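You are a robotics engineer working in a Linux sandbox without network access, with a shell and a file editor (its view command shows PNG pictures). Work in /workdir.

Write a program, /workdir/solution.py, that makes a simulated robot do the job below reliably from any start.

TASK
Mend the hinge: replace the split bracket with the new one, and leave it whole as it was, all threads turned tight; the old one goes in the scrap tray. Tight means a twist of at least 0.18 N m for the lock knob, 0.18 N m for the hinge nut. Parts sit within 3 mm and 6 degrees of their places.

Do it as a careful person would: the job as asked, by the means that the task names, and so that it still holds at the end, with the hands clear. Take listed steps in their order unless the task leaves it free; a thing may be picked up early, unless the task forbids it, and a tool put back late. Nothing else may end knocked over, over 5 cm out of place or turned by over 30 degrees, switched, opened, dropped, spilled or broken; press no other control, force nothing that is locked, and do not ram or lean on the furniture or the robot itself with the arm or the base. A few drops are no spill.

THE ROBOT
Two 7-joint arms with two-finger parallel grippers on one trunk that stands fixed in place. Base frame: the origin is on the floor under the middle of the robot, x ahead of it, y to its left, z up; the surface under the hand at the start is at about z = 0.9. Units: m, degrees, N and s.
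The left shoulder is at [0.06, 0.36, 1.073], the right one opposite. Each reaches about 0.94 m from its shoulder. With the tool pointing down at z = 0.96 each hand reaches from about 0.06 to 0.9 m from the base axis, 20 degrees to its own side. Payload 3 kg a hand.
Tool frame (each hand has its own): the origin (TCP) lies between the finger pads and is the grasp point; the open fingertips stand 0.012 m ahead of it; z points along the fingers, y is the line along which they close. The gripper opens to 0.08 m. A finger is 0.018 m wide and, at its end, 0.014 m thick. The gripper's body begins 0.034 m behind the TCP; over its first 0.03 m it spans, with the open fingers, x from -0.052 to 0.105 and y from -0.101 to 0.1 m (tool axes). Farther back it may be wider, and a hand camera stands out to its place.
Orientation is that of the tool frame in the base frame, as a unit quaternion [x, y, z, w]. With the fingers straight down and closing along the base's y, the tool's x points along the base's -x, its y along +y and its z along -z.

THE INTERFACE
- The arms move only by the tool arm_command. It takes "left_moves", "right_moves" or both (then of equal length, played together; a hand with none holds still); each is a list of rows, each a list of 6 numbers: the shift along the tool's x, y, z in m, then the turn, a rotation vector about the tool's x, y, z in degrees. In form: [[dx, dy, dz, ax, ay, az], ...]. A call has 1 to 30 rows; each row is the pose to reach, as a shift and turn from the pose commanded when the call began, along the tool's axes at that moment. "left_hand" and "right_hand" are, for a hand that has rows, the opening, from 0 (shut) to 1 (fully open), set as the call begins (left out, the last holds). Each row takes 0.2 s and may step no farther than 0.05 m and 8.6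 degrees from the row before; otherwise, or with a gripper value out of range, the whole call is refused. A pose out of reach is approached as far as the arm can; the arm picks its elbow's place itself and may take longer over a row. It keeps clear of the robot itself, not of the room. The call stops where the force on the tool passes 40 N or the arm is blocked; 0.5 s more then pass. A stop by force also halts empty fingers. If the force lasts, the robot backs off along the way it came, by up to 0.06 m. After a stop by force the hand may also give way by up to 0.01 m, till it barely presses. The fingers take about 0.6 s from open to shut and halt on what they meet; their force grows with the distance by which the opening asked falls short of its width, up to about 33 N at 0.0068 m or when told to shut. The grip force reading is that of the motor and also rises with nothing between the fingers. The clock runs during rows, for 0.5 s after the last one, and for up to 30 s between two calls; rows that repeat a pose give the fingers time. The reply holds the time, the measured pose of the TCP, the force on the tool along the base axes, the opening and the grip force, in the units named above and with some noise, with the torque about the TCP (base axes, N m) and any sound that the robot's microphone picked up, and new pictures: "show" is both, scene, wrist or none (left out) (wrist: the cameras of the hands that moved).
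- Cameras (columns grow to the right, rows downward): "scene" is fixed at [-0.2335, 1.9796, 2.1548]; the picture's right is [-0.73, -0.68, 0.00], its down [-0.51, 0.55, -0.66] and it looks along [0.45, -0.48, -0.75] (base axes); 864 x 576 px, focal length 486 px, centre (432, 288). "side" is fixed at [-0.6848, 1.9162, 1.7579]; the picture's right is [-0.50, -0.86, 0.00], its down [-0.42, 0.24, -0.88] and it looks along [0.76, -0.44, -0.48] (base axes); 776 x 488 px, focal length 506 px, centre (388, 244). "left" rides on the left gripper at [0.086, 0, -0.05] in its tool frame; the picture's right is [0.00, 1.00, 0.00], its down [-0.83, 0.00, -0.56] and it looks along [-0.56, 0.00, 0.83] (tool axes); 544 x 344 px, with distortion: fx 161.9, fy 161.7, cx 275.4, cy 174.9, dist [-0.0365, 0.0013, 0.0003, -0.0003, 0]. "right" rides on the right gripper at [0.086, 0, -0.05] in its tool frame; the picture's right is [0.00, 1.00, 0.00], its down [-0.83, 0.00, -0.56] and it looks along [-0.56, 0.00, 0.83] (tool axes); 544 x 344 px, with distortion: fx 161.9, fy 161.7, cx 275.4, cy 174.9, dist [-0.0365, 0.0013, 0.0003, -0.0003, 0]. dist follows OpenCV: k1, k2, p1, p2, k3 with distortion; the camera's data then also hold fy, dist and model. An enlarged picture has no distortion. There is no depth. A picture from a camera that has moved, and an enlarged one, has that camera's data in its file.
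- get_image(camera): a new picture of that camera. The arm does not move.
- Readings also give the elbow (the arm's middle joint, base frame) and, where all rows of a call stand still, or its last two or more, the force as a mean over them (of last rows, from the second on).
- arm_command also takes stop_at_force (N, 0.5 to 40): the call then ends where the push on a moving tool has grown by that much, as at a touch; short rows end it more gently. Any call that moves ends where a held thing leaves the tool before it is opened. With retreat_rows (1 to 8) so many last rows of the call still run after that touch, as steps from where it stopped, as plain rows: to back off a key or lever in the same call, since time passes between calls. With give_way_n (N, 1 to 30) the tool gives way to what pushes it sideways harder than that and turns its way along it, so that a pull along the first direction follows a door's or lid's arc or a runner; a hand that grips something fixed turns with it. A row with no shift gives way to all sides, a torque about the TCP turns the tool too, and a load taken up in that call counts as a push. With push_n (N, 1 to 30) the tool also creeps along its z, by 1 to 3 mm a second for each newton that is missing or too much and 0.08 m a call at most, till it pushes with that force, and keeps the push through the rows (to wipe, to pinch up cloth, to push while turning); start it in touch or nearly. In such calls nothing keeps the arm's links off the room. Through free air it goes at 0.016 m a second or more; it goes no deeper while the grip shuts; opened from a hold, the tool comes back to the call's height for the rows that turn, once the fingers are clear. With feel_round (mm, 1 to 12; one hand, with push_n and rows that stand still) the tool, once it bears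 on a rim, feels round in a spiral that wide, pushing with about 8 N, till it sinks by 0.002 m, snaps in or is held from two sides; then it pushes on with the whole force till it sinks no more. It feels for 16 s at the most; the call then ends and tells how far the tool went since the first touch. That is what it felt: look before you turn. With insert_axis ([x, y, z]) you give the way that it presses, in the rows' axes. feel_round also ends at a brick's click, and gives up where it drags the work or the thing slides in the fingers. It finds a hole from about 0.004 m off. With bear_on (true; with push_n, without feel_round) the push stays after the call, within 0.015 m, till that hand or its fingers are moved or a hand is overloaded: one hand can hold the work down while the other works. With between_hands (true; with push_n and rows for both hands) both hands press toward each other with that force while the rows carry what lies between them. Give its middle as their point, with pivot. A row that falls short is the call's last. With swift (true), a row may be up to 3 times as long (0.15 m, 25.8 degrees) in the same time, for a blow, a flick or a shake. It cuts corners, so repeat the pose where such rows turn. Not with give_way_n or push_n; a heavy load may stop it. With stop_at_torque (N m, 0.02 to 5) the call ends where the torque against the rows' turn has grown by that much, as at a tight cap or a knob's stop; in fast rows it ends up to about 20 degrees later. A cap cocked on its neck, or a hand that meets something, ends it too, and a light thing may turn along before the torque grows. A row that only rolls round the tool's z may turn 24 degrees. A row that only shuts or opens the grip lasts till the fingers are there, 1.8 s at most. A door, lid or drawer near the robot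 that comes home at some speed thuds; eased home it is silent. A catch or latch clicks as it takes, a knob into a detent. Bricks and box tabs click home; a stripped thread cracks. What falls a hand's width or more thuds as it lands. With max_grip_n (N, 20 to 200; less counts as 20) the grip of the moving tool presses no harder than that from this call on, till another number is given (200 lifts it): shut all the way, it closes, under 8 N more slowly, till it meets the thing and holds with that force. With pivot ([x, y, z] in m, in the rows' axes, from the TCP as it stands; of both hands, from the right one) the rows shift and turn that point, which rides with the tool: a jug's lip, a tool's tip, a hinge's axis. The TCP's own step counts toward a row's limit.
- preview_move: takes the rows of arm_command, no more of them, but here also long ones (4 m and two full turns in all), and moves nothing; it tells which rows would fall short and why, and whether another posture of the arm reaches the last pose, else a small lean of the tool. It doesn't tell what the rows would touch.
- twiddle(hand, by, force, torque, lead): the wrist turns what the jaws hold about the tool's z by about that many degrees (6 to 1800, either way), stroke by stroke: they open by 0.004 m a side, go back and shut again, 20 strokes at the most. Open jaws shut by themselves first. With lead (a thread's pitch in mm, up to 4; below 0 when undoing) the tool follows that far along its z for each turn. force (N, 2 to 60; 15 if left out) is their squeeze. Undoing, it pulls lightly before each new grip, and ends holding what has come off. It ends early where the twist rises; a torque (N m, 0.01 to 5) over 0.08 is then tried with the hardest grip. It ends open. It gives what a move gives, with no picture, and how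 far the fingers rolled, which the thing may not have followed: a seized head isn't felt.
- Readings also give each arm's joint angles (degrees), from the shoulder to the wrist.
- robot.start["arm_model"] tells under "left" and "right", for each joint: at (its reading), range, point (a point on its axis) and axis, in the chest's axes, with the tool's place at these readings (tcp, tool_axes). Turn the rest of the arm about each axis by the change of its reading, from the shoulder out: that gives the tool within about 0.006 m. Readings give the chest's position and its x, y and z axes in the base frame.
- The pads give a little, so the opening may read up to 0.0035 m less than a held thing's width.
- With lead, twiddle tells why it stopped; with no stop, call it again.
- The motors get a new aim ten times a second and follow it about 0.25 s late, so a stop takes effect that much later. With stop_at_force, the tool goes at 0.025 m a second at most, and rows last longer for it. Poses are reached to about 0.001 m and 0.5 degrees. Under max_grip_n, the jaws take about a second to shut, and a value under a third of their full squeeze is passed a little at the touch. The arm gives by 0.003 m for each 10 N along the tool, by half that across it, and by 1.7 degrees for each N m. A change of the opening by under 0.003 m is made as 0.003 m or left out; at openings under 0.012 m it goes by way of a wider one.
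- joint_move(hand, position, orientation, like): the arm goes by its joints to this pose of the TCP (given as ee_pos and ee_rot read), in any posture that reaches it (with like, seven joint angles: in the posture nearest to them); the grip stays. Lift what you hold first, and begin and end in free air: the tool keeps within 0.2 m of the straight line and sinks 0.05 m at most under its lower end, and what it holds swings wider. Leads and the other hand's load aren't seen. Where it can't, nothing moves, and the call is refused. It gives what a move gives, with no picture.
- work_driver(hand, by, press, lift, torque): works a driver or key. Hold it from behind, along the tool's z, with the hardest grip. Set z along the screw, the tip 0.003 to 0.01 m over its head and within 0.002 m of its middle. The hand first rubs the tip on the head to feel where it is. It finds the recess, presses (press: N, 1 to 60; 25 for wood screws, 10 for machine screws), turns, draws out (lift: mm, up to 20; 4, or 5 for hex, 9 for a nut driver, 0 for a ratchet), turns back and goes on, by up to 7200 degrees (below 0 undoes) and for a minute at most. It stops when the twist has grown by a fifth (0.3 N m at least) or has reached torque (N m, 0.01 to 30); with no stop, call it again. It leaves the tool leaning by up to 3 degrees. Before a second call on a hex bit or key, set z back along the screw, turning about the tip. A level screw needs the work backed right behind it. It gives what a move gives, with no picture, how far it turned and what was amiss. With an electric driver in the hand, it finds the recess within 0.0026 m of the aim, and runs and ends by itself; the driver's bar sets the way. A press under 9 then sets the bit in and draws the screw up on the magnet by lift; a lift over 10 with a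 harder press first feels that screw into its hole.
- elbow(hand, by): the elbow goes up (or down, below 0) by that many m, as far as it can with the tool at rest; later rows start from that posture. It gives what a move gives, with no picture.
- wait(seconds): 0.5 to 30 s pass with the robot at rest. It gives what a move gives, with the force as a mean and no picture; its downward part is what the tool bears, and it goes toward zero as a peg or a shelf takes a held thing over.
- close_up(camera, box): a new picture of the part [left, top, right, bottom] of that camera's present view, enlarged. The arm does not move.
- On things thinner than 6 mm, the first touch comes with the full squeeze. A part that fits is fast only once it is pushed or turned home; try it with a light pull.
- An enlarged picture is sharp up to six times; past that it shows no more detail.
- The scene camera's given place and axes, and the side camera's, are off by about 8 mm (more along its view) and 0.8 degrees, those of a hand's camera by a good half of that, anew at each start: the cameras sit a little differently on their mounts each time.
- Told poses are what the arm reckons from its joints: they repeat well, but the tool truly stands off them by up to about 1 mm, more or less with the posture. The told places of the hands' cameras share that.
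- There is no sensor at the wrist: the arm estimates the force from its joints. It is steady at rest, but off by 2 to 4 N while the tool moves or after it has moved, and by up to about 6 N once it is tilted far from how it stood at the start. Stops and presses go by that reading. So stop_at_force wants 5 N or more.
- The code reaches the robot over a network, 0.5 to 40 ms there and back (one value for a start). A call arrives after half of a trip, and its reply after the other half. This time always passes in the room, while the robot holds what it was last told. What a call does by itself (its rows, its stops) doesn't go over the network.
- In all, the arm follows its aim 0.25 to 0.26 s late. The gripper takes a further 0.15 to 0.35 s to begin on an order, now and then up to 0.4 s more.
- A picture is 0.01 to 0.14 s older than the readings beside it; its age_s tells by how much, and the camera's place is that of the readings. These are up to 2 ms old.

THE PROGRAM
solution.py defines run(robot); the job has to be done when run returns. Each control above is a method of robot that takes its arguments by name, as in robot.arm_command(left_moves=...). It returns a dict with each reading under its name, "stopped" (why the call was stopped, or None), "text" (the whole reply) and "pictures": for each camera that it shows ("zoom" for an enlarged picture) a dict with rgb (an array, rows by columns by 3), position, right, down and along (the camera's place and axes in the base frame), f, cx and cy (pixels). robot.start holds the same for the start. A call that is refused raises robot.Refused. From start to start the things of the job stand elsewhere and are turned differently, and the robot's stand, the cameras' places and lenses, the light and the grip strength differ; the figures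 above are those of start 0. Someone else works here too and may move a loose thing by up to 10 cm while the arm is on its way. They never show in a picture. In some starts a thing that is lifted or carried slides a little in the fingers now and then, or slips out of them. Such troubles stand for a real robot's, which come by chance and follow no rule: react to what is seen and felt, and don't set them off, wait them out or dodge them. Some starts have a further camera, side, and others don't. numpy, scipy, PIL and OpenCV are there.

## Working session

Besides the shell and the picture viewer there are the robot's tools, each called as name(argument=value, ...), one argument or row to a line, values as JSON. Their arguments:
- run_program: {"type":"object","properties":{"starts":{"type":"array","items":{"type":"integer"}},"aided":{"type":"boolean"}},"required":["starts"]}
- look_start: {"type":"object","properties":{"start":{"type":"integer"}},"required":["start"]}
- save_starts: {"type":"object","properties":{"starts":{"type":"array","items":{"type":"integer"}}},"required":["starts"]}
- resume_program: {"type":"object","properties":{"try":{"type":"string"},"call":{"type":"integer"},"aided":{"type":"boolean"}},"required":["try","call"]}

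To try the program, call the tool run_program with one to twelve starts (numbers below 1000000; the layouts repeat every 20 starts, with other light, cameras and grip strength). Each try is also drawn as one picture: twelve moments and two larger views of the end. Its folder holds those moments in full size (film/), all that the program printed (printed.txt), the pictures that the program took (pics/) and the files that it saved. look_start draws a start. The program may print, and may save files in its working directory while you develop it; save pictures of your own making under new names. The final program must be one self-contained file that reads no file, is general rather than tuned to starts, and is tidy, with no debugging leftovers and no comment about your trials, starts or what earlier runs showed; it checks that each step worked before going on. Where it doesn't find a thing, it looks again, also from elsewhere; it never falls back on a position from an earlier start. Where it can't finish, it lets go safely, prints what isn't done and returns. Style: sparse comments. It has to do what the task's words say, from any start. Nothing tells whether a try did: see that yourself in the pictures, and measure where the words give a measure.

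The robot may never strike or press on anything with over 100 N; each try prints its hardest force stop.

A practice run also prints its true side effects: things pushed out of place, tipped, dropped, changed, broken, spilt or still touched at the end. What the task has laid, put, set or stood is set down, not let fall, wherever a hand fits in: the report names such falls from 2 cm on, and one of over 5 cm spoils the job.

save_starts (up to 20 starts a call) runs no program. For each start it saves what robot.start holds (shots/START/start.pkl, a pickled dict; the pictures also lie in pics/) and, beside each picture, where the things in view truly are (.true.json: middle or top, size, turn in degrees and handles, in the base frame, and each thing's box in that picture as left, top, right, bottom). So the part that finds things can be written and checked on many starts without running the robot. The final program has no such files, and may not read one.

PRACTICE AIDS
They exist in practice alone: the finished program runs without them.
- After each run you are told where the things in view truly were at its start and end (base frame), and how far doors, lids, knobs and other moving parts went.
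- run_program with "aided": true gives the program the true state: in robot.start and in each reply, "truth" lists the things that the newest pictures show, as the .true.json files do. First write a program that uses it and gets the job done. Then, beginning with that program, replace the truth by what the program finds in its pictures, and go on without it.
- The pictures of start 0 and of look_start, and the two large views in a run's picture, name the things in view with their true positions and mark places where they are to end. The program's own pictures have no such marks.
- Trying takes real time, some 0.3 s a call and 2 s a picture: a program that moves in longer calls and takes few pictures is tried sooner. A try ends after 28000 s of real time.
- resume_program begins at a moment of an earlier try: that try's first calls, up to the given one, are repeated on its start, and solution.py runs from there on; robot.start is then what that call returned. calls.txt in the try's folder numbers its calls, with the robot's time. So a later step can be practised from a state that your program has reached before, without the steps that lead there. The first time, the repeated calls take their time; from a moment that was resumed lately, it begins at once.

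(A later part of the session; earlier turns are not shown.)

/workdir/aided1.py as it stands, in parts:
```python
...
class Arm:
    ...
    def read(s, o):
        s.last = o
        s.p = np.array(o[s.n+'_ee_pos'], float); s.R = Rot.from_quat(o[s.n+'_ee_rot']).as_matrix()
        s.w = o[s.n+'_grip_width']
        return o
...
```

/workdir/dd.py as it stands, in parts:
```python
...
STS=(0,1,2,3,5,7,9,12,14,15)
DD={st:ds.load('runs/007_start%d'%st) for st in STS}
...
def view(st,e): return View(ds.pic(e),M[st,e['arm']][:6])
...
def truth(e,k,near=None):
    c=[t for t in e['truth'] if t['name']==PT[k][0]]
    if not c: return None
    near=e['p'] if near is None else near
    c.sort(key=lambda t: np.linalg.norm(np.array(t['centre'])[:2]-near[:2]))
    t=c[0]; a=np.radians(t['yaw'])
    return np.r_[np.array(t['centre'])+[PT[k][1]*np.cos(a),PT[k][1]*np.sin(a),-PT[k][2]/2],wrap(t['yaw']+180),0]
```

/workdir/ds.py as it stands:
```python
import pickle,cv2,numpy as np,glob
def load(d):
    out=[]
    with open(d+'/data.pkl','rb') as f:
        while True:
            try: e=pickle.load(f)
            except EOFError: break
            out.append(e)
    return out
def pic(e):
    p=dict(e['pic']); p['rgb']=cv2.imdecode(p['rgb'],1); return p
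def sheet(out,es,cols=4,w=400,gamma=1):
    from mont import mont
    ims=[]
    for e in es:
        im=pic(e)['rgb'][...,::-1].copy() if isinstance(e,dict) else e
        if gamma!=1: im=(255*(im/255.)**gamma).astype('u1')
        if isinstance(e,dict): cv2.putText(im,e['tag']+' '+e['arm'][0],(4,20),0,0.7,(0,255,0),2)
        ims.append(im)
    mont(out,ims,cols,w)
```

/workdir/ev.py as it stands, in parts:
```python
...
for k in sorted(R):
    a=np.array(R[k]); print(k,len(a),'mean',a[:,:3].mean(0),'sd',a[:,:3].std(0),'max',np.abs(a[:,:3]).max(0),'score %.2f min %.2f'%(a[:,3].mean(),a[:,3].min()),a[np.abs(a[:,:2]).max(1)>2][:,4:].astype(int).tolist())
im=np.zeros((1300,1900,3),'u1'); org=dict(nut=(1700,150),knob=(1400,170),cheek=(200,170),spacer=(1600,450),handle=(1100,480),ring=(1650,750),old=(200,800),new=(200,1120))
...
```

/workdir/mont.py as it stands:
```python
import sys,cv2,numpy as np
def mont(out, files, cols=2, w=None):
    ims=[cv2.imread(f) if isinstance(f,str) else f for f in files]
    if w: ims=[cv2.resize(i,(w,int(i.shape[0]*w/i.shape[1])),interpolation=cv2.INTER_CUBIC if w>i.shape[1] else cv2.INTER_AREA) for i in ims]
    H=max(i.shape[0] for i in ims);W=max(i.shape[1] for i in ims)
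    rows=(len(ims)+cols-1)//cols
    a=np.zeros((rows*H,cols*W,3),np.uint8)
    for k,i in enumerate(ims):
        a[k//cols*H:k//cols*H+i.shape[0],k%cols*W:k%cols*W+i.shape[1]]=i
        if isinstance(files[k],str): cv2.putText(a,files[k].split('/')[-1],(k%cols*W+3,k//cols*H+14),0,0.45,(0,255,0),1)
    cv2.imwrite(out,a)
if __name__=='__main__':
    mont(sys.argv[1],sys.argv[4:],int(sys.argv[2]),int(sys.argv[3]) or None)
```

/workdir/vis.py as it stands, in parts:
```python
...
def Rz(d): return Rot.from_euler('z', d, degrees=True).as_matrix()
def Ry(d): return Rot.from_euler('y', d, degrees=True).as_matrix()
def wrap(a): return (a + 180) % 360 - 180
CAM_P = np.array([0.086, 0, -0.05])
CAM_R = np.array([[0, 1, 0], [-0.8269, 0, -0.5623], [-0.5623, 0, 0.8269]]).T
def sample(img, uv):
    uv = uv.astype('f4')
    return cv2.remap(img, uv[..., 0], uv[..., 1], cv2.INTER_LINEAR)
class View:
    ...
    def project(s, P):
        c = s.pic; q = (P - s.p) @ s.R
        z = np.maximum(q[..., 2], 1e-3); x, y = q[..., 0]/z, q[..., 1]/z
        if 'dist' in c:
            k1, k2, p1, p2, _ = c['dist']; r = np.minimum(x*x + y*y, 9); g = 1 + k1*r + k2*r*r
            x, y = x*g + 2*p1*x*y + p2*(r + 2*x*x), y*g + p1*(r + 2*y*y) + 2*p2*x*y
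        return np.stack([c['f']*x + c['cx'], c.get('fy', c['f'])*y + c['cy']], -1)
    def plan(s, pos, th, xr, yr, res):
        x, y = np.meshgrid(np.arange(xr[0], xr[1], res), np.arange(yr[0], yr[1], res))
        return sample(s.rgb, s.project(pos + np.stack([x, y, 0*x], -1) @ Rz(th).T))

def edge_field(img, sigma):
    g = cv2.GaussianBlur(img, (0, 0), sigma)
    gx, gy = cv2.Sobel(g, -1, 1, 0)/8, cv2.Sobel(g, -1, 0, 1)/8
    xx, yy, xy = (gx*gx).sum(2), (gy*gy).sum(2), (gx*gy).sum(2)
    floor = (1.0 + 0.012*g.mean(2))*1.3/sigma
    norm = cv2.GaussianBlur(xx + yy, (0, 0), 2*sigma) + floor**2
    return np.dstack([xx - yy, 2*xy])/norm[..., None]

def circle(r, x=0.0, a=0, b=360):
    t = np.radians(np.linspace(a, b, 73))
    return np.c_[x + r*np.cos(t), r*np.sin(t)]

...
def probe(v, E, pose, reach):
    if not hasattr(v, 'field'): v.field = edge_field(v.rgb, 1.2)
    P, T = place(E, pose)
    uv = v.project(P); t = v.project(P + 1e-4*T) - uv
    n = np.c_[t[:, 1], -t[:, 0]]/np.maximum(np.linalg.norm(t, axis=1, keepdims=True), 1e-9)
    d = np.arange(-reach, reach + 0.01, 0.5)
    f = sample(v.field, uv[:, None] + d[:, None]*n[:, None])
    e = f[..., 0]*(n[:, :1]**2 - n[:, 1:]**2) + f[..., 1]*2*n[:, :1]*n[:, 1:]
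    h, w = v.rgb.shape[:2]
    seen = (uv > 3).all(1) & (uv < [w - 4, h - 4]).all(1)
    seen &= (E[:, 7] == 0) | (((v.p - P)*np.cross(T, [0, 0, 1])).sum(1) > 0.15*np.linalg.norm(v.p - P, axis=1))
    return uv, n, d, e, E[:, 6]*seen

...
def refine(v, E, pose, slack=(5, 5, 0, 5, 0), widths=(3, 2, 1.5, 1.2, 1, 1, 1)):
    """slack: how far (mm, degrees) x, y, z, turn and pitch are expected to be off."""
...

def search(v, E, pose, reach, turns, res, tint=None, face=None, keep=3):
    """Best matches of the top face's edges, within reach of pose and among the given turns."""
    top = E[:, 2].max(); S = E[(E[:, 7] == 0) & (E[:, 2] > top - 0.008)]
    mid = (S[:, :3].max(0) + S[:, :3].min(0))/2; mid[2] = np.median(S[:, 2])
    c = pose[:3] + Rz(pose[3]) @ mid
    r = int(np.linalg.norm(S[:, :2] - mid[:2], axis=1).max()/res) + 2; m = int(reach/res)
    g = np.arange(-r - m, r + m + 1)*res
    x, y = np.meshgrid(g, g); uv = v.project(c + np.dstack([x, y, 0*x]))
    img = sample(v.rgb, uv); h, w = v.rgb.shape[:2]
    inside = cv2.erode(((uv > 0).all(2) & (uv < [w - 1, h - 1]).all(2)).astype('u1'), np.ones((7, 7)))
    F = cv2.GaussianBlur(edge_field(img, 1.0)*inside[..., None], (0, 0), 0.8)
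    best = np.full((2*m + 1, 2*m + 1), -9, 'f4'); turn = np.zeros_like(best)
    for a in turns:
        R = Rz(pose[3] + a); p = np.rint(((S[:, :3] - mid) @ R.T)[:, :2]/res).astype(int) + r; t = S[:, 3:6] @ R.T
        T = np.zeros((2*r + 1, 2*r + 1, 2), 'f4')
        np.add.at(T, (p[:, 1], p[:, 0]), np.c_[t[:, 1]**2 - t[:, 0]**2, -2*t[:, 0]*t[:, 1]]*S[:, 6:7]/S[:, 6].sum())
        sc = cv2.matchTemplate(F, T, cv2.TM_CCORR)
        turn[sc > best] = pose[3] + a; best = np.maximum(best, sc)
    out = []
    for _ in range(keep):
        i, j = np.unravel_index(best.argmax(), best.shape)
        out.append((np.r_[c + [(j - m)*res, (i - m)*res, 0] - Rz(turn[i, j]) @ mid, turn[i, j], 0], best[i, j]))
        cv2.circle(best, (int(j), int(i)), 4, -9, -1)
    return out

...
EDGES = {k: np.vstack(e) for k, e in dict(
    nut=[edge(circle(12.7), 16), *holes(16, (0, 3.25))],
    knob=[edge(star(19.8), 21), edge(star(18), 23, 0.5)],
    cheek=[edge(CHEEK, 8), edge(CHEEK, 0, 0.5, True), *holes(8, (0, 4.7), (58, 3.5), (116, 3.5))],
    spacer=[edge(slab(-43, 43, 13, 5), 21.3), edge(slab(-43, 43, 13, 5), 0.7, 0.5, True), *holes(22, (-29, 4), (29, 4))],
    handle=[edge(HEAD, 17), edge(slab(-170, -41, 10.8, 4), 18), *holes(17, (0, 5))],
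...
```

```bash
cd /workdir; grep -A3 "TRIAL" runs/008_start9/log.txt | grep "TRIAL\|truth" | cut -c6-200 | awk '/TRIAL/{if(l)print l; l=$0; next}{l=l " | " $3 $4 $5 " " $6 " " $7}END{print l}' | sed 's/the force on the tool changed by as much as was asked.*|/FORCE |/; s/stopped in row//; s/TRIAL//' | cut -c1-190; grep -i "felt\|feel" runs/008_start9/log.txt | cut -c1-330 | head -8; tail -5 runs/008_start9/log.txt | cut -c1-200
```

```text
 cheek plain (1.3, 0) moved [ 0.  -0.2 -6.5] yaw 0.2 F [-0.9, 1.8, 3.1] w 0.0395 dt 1.4  2 (left hand): the force on the tool changed  | [0.455,0.113,0.994] -90.0 0
 cheek plain (0, -1.3) moved [  0.1   1.  -17.2] yaw -0.2 F [-1.2, 3.9, 1.5] w 0.0395 dt 1.3  | [0.455,0.114,0.994] -90.0 0
 cheek plain (-2, 0) moved [  0.3   0.2 -15.5] yaw 0.0 F [3.9, 2.2, 1.0] w 0.0393 dt 1.4  | [0.454,0.113,0.993] -90.0 4
 cheek plain (0, 2.6) moved [  0.3  -1.2 -14.5] yaw -0.2 F [-1.3, -4.7, 1.1] w 0.0393 dt 1.3  | [0.454,0.112,0.993] -90.0 4
 cheek give (1.3, 0) moved [ -0.8   1.2 -15.9] yaw -0.2 F [0.5, -0.1, 0.5] w 0.0393 dt 1.7  | [0.455,0.113,0.994] -90.0 0
 cheek give (0, -1.3) moved [ 0.6  1.2 -6.4] yaw 0.4 F [0.9, 2.2, -0.3] w 0.0393 dt 1.5  5 (left hand): the force on the tool changed  | [0.455,0.113,0.994] -90.0 1
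 cheek give (-2, 0) moved [  1.2   1.  -15.4] yaw 0.0 F [-1.1, 2.9, 0.7] w 0.0393 dt 1.7  | [0.455,0.113,0.993] -90.0 3
 cheek give (0, 2.6) moved [ -0.3  -1.1 -15.5] yaw 0.3 F [2.1, -1.3, -0.3] w 0.0393 dt 1.7  | [0.455,0.114,0.994] -90.0 1
 cheek feel (-2, 0) moved [  1.8   1.4 -20.4] yaw 0.7 F [-1.1, -0.1, 2.1] w 0.0393 dt 9.5  5 (left hand): it sank and bears again, or is | [0.455,0.112,0.994] -90.0 1
 cheek feel (0, 2.6) moved [ -0.6  -1.9 -20.1] yaw 0.0 F [0.1, 2.1, 1.6] w 0.0393 dt 7.4  5 (left hand): it sank and bears again, or is | [0.455,0.112,0.994] -90.0 0 | [0.311,0.103,0.916] -9
 spacer plain (1.3, 0) moved [ -0.9   0.1 -15.9] yaw 0.1 F [-3.8, 4.0, 2.5] w 0.025 dt 1.3  | [0.455,0.147,1.001] -90.0 1
 spacer plain (0, -1.3) moved [ -0.3   1.3 -16.3] yaw 0.2 F [0.3, 3.0, 2.0] w 0.025 dt 1.4  | [0.455,0.147,1.001] -90.0 1
 spacer plain (-2, 0) moved [  1.7   0.1 -15. ] yaw 0.2 F [6.1, 0.6, 0.0] w 0.025 dt 1.3  | [0.454,0.146,1.001] -90.0 1
 spacer plain (0, 2.6) moved [  0.3  -2.3 -15. ] yaw 0.0 F [-1.5, -4.4, 2.3] w 0.025 dt 1.4  | [0.456,0.147,1.0] -90.0 0
 spacer give (1.3, 0) moved [ -0.7   0.2 -14.9] yaw -0.3 F [0.6, 0.8, 1.4] w 0.025 dt 1.7  | [0.455,0.147,1.002] -90.0 0
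 spacer give (0, -1.3) moved [ 0.   0.7 -8.4] yaw 0.2 F [-1.2, 1.4, -0.2] w 0.025 dt 1.6  6 (left hand): the force on the tool changed  | [0.456,0.147,1.001] -90.0 0
 spacer give (-2, 0) moved [  0.8   0.  -16. ] yaw -0.0 F [-2.3, 1.9, 1.7] w 0.025 dt 1.7  | [0.456,0.146,1.001] -90.0 1
 spacer give (0, 2.6) moved [  0.1  -1.6 -15.2] yaw 0.2 F [0.0, -1.9, 1.7] w 0.025 dt 1.7  | [0.455,0.146,1.0] -90.0 0
 spacer feel (-2, 0) moved [  1.9   0.1 -41.5] yaw 1.0 F [-0.1, 3.7, 11.1] w 0.025 dt 22.0  | [0.456,0.147,1.0] -90.0 0
 spacer feel (0, 2.6) moved [  0.4  -1.6 -41.9] yaw 0.3 F [1.8, 0.5, 2.3] w 0.025 dt 5.4  5 (left hand): it sank and bears again, or is | [0.455,0.147,1.001] -90.0 1 | [0.55,0.229,0.923] -18
 handle plain (1.3, 0) moved [ -0.4   0.2 -15.8] yaw 0.5 F [-1.1, -0.4, 1.3] w 0.0215 dt 1.3  | [0.455,-0.014,0.997] -90.0 1
 handle plain (0, -1.3) moved [ -0.3   0.7 -16.4] yaw 0.0 F [0.4, 4.1, -1.0] w 0.0215 dt 1.3  | [0.454,-0.013,0.997] -90.0 0
 handle plain (-2, 0) moved [  1.1   0.1 -15.8] yaw -0.4 F [2.6, -1.3, 1.6] w 0.0215 dt 1.4  | [0.456,-0.013,0.997] -90.0 1
 handle plain (0, 2.6) moved [ 0.4  0.3 -4.6] yaw -0.1 F [-0.2, 0.6, 2.2] w 0.0215 dt 1.1  1 (left hand): the force on the tool changed  | [0.455,-0.014,0.997] -90.0 1
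 handle give (1.3, 0) moved [ -0.5   0.2 -15.1] yaw 0.5 F [1.6, 2.6, 0.3] w 0.0215 dt 1.7  | [0.455,-0.014,0.997] -90.0 1
 handle give (0, -1.3) moved [  0.3   0.  -15.7] yaw 0.4 F [-0.1, -0.1, 1.1] w 0.0215 dt 1.7  | [0.455,-0.013,0.997] -90.0 1
 handle give (-2, 0) moved [  1.4  -0.5 -15.2] yaw -0.2 F [3.0, 0.8, 0.8] w 0.0215 dt 1.7  | [0.455,-0.013,0.997] -90.0 1
 handle give (0, 2.6) moved [-0.3 -0.1 -7.8] yaw 0.3 F [1.8, -0.6, -0.1] w 0.0215 dt 1.4  5 (left hand): the force on the tool changed  | [0.455,-0.013,0.997] -90.0 3 | [0.305,-0.083,0.922] 
 ring plain (1.3, 0) moved [ -0.4   0.3 -16.4] yaw -0.2 F [-0.7, -0.2, -2.0] w 0.043 dt 1.4  | [0.454,0.06,0.994] -91.0 0
 ring plain (0, -1.3) moved [  0.1   0.6 -15.9] yaw 0.1 F [0.4, 2.6, -1.7] w 0.043 dt 1.3  | [0.455,0.06,0.994] -91.0 1
 ring plain (-2, 0) moved [  0.9  -0.6 -15.8] yaw 0.0 F [3.8, 1.1, -1.4] w 0.043 dt 1.3  | [0.454,0.06,0.994] -91.0 1
 ring plain (0, 2.6) moved [  0.9   1.  -10.1] yaw -0.3 F [-1.9, 0.1, 12.6] w 0.043 dt 1.3  | [0.455,0.059,0.995] -90.0 37
 ring give (1.3, 0) moved [ -0.1   2.6 -11.4] yaw 0.4 F [-2.2, -1.2, 6.5] w 0.043 dt 1.7  | [0.454,0.059,0.996] -90.0 37
 ring give (0, -1.3) moved [  0.3   3.6 -10.3] yaw -0.2 F [-0.2, 0.7, 0.0] w 0.043 dt 1.7  6 (right hand): the force on the tool changed | [0.454,0.06,0.996] -90.0 37
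 ring give (-2, 0) moved [  2.4   2.4 -10.8] yaw 0.6 F [-0.2, -3.8, 2.3] w 0.043 dt 1.7  | [0.454,0.059,0.996] -90.0 37
 ring give (0, 2.6) moved [  0.2   0.3 -10.8] yaw -0.2 F [-2.8, -0.5, 4.6] w 0.043 dt 1.7  | [0.455,0.059,0.995] -90.0 37
 ring feel (-2, 0) moved [ 2.7  4.  -9.7] yaw 0.5 F [-1.4, 0.1, -1.5] w 0.043 dt 5.9  5 (right hand): it sank and bears again, or i | [0.454,0.06,0.995] -90.0 37
 ring feel (0, 2.6) moved [  0.3  -0.5 -10.5] yaw 0.5 F [2.2, 2.0, -1.2] w 0.043 dt 6.0  5 (right hand): it sank and bears again, or i | [0.454,0.06,0.996] -90.0 37 | [0.369,-0.105,0.917] 17
 959 TRIAL cheek feel (-2, 0) moved [  1.8   1.4 -20.4] yaw 0.7 F [-1.1, -0.1, 2.1] w 0.0393 dt 9.5 stopped in row 5 (left hand): it sank and bears again, or is
1011 TRIAL cheek feel (0, 2.6) moved [ -0.6  -1.9 -20.1] yaw 0.0 F [0.1, 2.1, 1.6] w 0.0393 dt 7.4 stopped in row 5 (left hand): it sank and bears again, or is
1347 TRIAL spacer feel (-2, 0) moved [  1.9   0.1 -41.5] yaw 1.0 F [-0.1, 3.7, 11.1] w 0.025 dt 22.0 
1387 TRIAL spacer feel (0, 2.6) moved [  0.4  -1.6 -41.9] yaw 0.3 F [1.8, 0.5, 2.3] w 0.025 dt 5.4 stopped in row 5 (left hand): it sank and bears again, or is
1861 TRIAL ring feel (-2, 0) moved [ 2.7  4.  -9.7] yaw 0.5 F [-1.4, 0.1, -1.5] w 0.043 dt 5.9 stopped in row 5 (right hand): it sank and bears again, or i
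1893 TRIAL ring feel (0, 2.6) moved [  0.3  -0.5 -10.5] yaw 0.5 F [2.2, 2.0, -1.2] w 0.043 dt 6.0 stopped in row 5 (right hand): it sank and bears again, or i
1922 r STOP t 790.9 p [0.3696, -0.1041, 0.9228] yaw 0.1 F [-0.3, 0.5, -0.8] M -0.05 w 0.043 40.5 j [-85.3, 154.1, 56.7] ["stopped in row 1 (right hand): the force on the tool changed by as much as was
1922 r down ring t 790.9 p [0.3696, -0.1041, 0.9228] yaw 0.1 F [-0.3, 0.5, -0.8] M -0.05 w 0.043 40.5 j [-85.3, 154.1, 56.7] ["stopped in row 1 (right hand): the force on the tool changed by as much a
1922    short by 0.010099999999999887
1923    truth ring [0.37, -0.104, 0.916] 180.0 35 [0.9, 0.932]
1923    in hand ring stuck [-0.0004  0.0009  0.0019] -0.1150516114539073 0.043
```

```bash
cd /workdir; python3 - <<'E'
s=open('vis.py').read()
a=s.index('def search('); b=s.index('NUT = ')
s=s[:a]+'''def search(v, E, pose, reach, turns, res, keep=2):
    """Best matches of the top face's edges in its own plane, within reach of pose and among the given turns."""
    S = E[E[:, 7] == 0]; R = Rz(pose[3]) @ Ry(pose[4])
    mid = (S[:, :3].max(0) + S[:, :3].min(0))/2; mid[2] = np.median(S[:, 2])
    c = pose[:3] + R @ mid
    spots = [np.rint(((S[:, :3] - mid) @ Rz(a).T)[:, :2]/res).astype(int) for a in turns]
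    r = np.abs(spots).max((0, 1)) + 2; m = int(reach/res)
    x, y = np.meshgrid(*[np.arange(-n - m, n + m + 1)*res for n in r])
    uv = v.project(c + np.dstack([x, y, 0*x]) @ R.T)
    img = sample(v.soft(res*v.pic['f']/np.linalg.norm(c - v.p)), uv)
    inside = cv2.erode(v.shows(uv).astype('u1'), np.ones((5, 5)))
    F = cv2.GaussianBlur(edge_field(img, 1.0)*inside[..., None], (0, 0), 0.8)
    best = np.full((2*m + 1, 2*m + 1), -9, 'f4'); turn = np.zeros_like(best)
    for a, p in zip(turns, spots):
        t = S[:, 3:6] @ Rz(a).T; T = np.zeros((2*r[1] + 1, 2*r[0] + 1, 2), 'f4')
        np.add.at(T, (p[:, 1] + r[1], p[:, 0] + r[0]), np.c_[t[:, 1]**2 - t[:, 0]**2, -2*t[:, 0]*t[:, 1]]*S[:, 6:7]/S[:, 6].sum())
        sc = cv2.matchTemplate(F, T, cv2.TM_CCORR)
        turn[sc > best] = a; best = np.maximum(best, sc)
    out = []
    for _ in range(keep):
        i, j = np.unravel_index(best.argmax(), best.shape); a = turn[i, j]
        out.append((np.r_[c + R @ (np.array([j - m, i - m, 0])*res - Rz(a) @ mid), pose[3] + a, pose[4]], best[i, j]))
        cv2.circle(best, (int(j), int(i)), max(4, m//8), -9, -1)
    return out

'''+s[b:]
s=s.replace('''    def plan(s''','''    def shows(s, uv):
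        h, w = s.rgb.shape[:2]
        return (uv > 1).all(-1) & (uv < [w - 2, h - 2]).all(-1)
    def soft(s, px):
        return cv2.GaussianBlur(s.rgb, (0, 0), 0.4*px) if px > 1.3 else s.rgb
    def tool(s):
        R = s.R0 @ CAM_R.T
        return s.p0 - R @ CAM_P, R
    def plan(s''')
s=s.replace('''    h, w = v.rgb.shape[:2]
    seen = (uv > 3).all(1) & (uv < [w - 4, h - 4]).all(1)
''','''    seen = v.shows(uv)
''')
s+='''
def draw(v, E, pose, gamma=0.6):
    im = (255*(v.rgb/255)**gamma).astype('u1')[..., ::-1].copy()
    uv, n, d, e, w = probe(v, E, pose, 1)
    for p, q, ww in zip(uv, e.max(1), w):
        if ww > 0: cv2.circle(im, tuple(np.rint(p).astype(int).tolist()), 1, (0, 255, 0) if q > 0.4 else (0, 0, 255), -1)
    return im
'''
open('vis.py','w').write(s)
E
cat > ih.py <<'E'
from dd import *
import sys,collections,time
from mont import mont
np.set_printoptions(precision=1,suppress=True,linewidth=200)
ROUND=('nutA','nutB','ring')
G=dict(nutA=(0,.018),nutB=(0,.018),knob=(0,.023),cheek=(.048,.013),spacer=(0,.018),handle=(-.075,.014),ring=(0,.013),old=(.07,.0335),new=(.07,.0335))
def inhand(v,k,p0,pitches=(0,)):
    E=EDGES[k]; C=[]
    for a in pitches:
        g=np.array([G[k][0],0,G[k][1]]); q=p0.copy(); q[4]=a; q[:3]+=Rz(q[3])@(g-Ry(a)@g)
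        for dz in (-.006,-.004,-.002,0,.002,.004):
            C+=search(v,E,q+[0,0,dz,0,0],.01,[0] if k in ROUND else (-3,-2,-1,0,1,2,3),.0005,1)
    C.sort(key=lambda c:-c[1])
    return max((refine(v,E,c[0],(3,3,3,0 if k in ROUND else 3,5)) for c in C[:3]),key=lambda r:r[1])
if __name__=='__main__':
  R=collections.defaultdict(list);ims=collections.defaultdict(list)
  for st in STS:
    for i,e in enumerate(DD[st]):
        w=e['tag'].split()
        if len(w)!=2 or w[0] not in ('grip','lift','over','stuck') or w[1] not in EDGES or e['w']<.01: continue
        k=w[1]; t=truth(e,k)
        v=view(st,e); tp,tR=v.tool(); yaw=np.degrees(np.arctan2(-tR[1,0],-tR[0,0]))
        if t is None or np.linalg.norm(t[:2]-tp[:2])>.1: continue
        th=yaw if k in ROUND else yaw+(180*round(wrap(t[3]-yaw)/180) if k!='knob' else 180*(round(wrap(t[3]-yaw)/36)%2))
        p0=np.r_[tp-Rz(th)@[G[k][0],0,G[k][1]],th,0]
        p,q=inhand(v,k,p0)
        g=np.array([G[k][0],0,G[k][1]])
        err=Rz(-yaw)@(p[:3]-t[:3])*1000
        R[k].append((*err,wrap(p[3]-t[3]) if k not in ROUND+('knob',) else 0,p[4],q,st,i,*(Rz(-yaw)@(p[:3]-p0[:3])*1000)))
        im=draw(v,EDGES[k],p); cv2.putText(im,'%d %s %.2f %s %.1f'%(st,e['tag'],q,err,p[4]),(3,16),0,.55,(0,255,255),2); ims[k].append((q,np.abs(err).max(),im))
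  for k in R:
    a=np.array(R[k]); print(k,len(a),'mean',a[:,:5].mean(0),'sd',a[:,:5].std(0),'max',np.abs(a[:,:5]).max(0),'score %.2f min %.2f'%(a[:,5].mean(),a[:,5].min()),'y in hand sd %.2f'%a[:,9].std())
  mont('v/a.png',[max(ims[k],key=lambda r:r[1])[2] for k in ims]+[min(ims[k],key=lambda r:r[0])[2] for k in ('knob','ring','new')],4,480)
  pickle.dump(dict(R),open('ih.pkl','wb'))
E
time python3 ih.py
```

```text
nutB 25 mean [ 0.2  0.2  0.3  0.  -0.3] sd [1.1 0.5 0.6 0.  0.7] max [2.7 1.1 1.7 0.  1.6] score 0.92 min 0.80 y in hand sd 0.28
nutA 25 mean [ 0.3  0.2  0.3  0.  -0.6] sd [1.  0.5 0.5 0.  0.8] max [2.3 1.2 1.1 0.  2.3] score 0.94 min 0.85 y in hand sd 0.28
knob 24 mean [ 4.2  0.1 -1.4  0.  -0.9] sd [4.  0.7 1.9 0.  1.4] max [11.2  1.4  4.6  0.   3.3] score 0.74 min 0.68 y in hand sd 0.36
cheek 33 mean [-0.1  0.1 -0.  -0.1  0.1] sd [0.7 0.8 0.6 0.2 0.4] max [1.9 2.8 1.7 0.6 1.6] score 0.90 min 0.80 y in hand sd 0.36
spacer 43 mean [ 0.9 -0.1 -0.3 -0.3  0.6] sd [0.9 0.7 0.5 0.4 0.3] max [4.3 2.6 1.4 1.4 1.5] score 0.80 min 0.66 y in hand sd 0.33
handle 31 mean [ 1.4  0.2 -0.7 -0.   0.2] sd [1.2 0.8 1.  0.3 0.5] max [5.4 2.1 3.7 0.8 1.4] score 0.82 min 0.71 y in hand sd 0.47
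ring 34 mean [ 2.3  0.2 -1.5  0.  -0. ] sd [0.6 0.9 0.6 0.  0.6] max [3.5 1.7 3.3 0.  1.8] score 0.83 min 0.71 y in hand sd 0.29
old 24 mean [-0.2 -0.1 -0.  -0.1  0.1] sd [0.5 1.  0.6 0.3 0.4] max [1.2 2.3 1.5 0.8 1. ] score 0.74 min 0.60 y in hand sd 0.50
new 23 mean [ 0.1  0.1 -0.2 -0.   0.1] sd [0.5 0.8 0.8 0.4 0.4] max [1.1 1.6 2.7 0.7 1. ] score 0.83 min 0.73 y in hand sd 0.64
real	0m49.218s
user	0m46.840s
sys	0m1.785s
```

View /workdir/v/a.png

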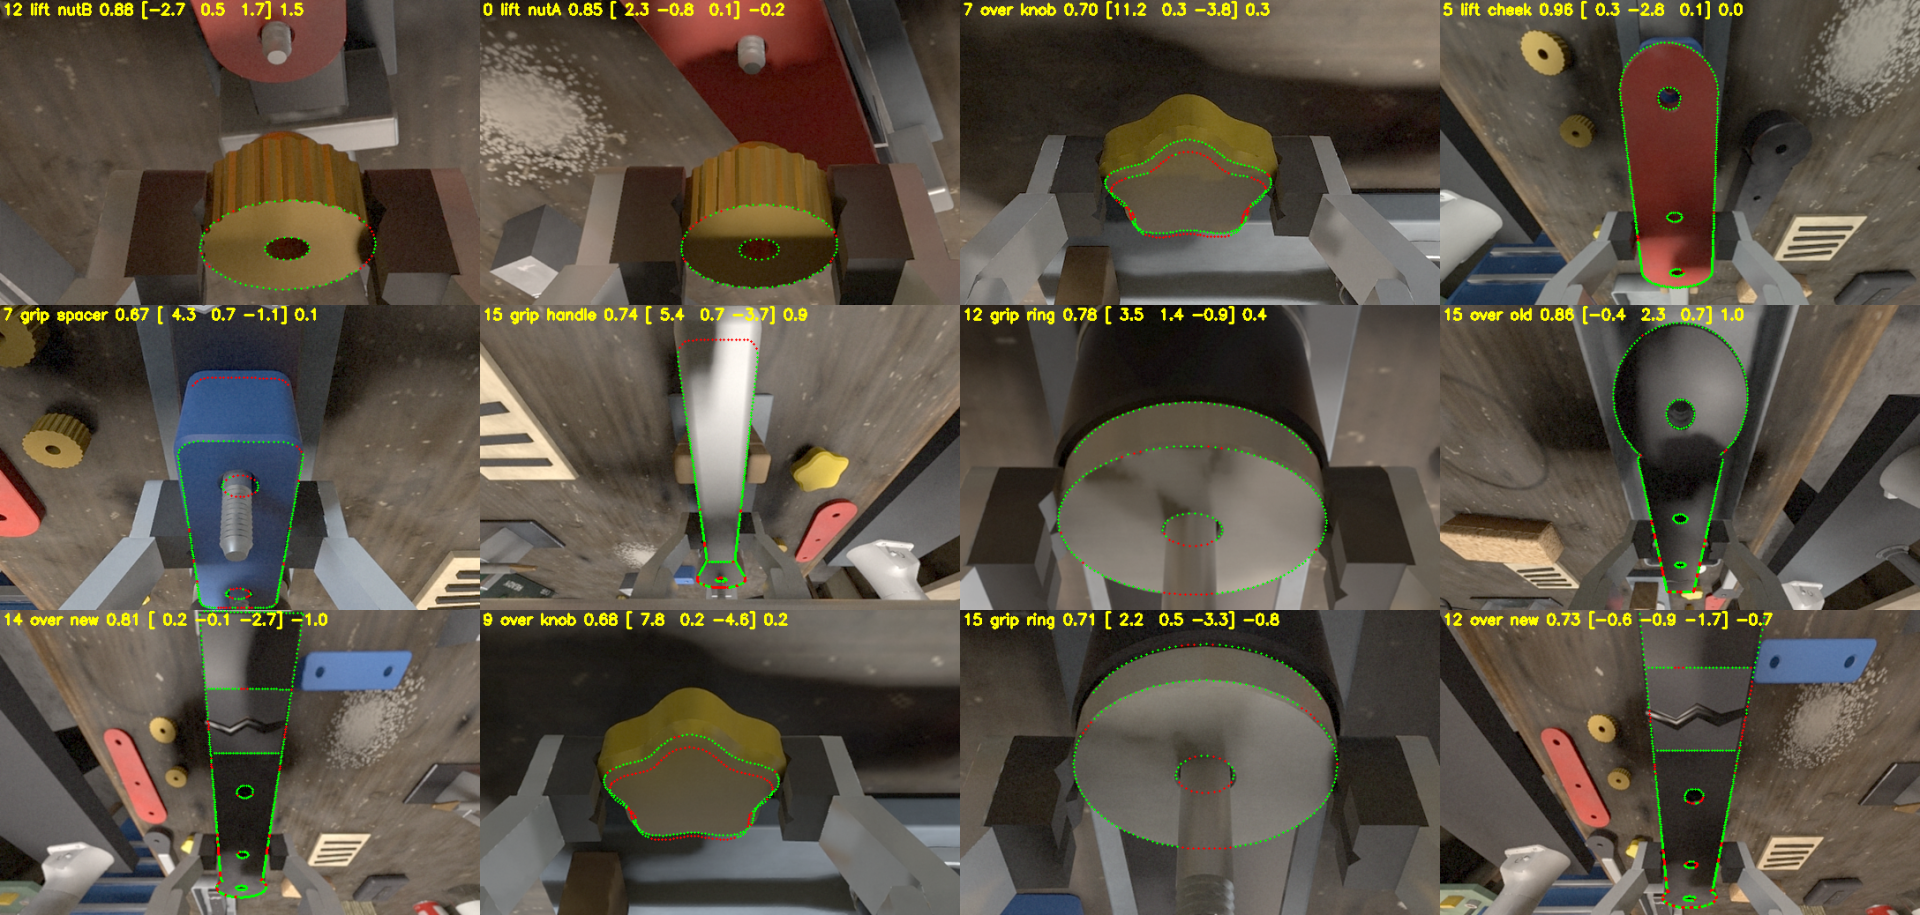

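```bash
cd /workdir; cat > t.py <<'E'
from dd import *
from mont import mont
ims=[]
for st,tag in ((9,'grip knob'),(15,'lift knob'),(3,'pre knob'),(2,'lift ring'),(12,'over ring'),(3,'lift spacer'),(14,'lift nutA'),(9,'lift nutB')):
    e=[e for e in DD[st] if e['tag']==tag][-1]
    im=ds.pic(e)['rgb'].astype('f4'); im=255*(im/np.percentile(im,98)).clip(0,1)**.7
    ims.append(im.astype('u1')[...,::-1])
D=ds.load('runs/008_start9'); e=[e for e in D if e['tag']=='trial ring'][5]; ims.append((255*(ds.pic(e)['rgb']/255)**.55).astype('u1')[...,::-1])
mont('v/a.png',ims,3,640)
import pickle
R=pickle.load(open('ih.pkl','rb'))
np.set_printoptions(precision=1,suppress=True,linewidth=200)
for k in ('cheek','new','old','ring','nutA','nutB','spacer'):
    a=np.array(R[k])
    for r0,r1 in zip(a,a[1:]):
        if r0[6]==r1[6] and r1[7]-r0[7]==1 and np.abs(r1[8:]-r0[8:]).max()>1.2: print(k,int(r1[6]),DD[int(r1[6])][int(r1[7])]['tag'],r1[8:]-r0[8:],'pitch %.1f'%(r1[4]-r0[4]),'truthdiff',(r1[8:]-r1[:3])-(r0[8:]-r0[:3]))
E
python3 t.py
```

```text
cheek 1 over cheek [ 4.3 -0.   0.2] pitch 1.5 truthdiff [ 4.2 -0.3 -1. ]
new 2 stuck new [ 0.6 -0.2  1.2] pitch 1.2 truthdiff [ 0.2 -0.2 -0. ]
new 3 over new [ 2.8 -0.7 -1.4] pitch 1.1 truthdiff [ 1.2 -1.5 -2.8]
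new 12 over new [-0.5 -1.4 -1.2] pitch -0.8 truthdiff [0.3 0.4 0.4]
nutA 9 over nutA [-1.6 -0.1  0.8] pitch 0.8 truthdiff [-0.5 -0.1  0.5]
nutB 7 over nutB [-0.1 -0.  -3.3] pitch 0.2 truthdiff [-0.9  0.4 -3.8]
nutB 9 over nutB [-2.9 -0.2  1.5] pitch 1.4 truthdiff [ 0.2  0.4 -0.3]
nutB 12 over nutB [ 1.8  0.1 -0.9] pitch -0.7 truthdiff [ 0.5 -0.   0.8]
spacer 1 over spacer [ 2.3  0.  -1.4] pitch 0.8 truthdiff [ 0.1  0.3 -0.4]
spacer 5 over spacer [ 1.6 -0.3 -0.9] pitch 1.1 truthdiff [ 0.3 -2.7  0.5]
spacer 7 lift spacer [-3.1 -0.1  1. ] pitch 0.1 truthdiff [0.4 0.5 0.4]
spacer 7 over spacer [ 2.  -0.1 -1.1] pitch 0.8 truthdiff [ 1.  -0.3 -0.4]
spacer 12 over spacer [-2.4 -0.   0.6] pitch 0.1 truthdiff [-0.6 -0.9  0.2]
spacer 14 lift spacer [ 1.4 -0.  -1. ] pitch 0.9 truthdiff [ 0.3 -0.9 -0.3]
spacer 14 lift spacer [-0.1  0.  -2. ] pitch 0.3 truthdiff [-0.6 -0.1 -1.8]
spacer 15 over spacer [ 0.6 -0.  -1.8] pitch 0.3 truthdiff [ 0.7 -0.4 -1.4]
```

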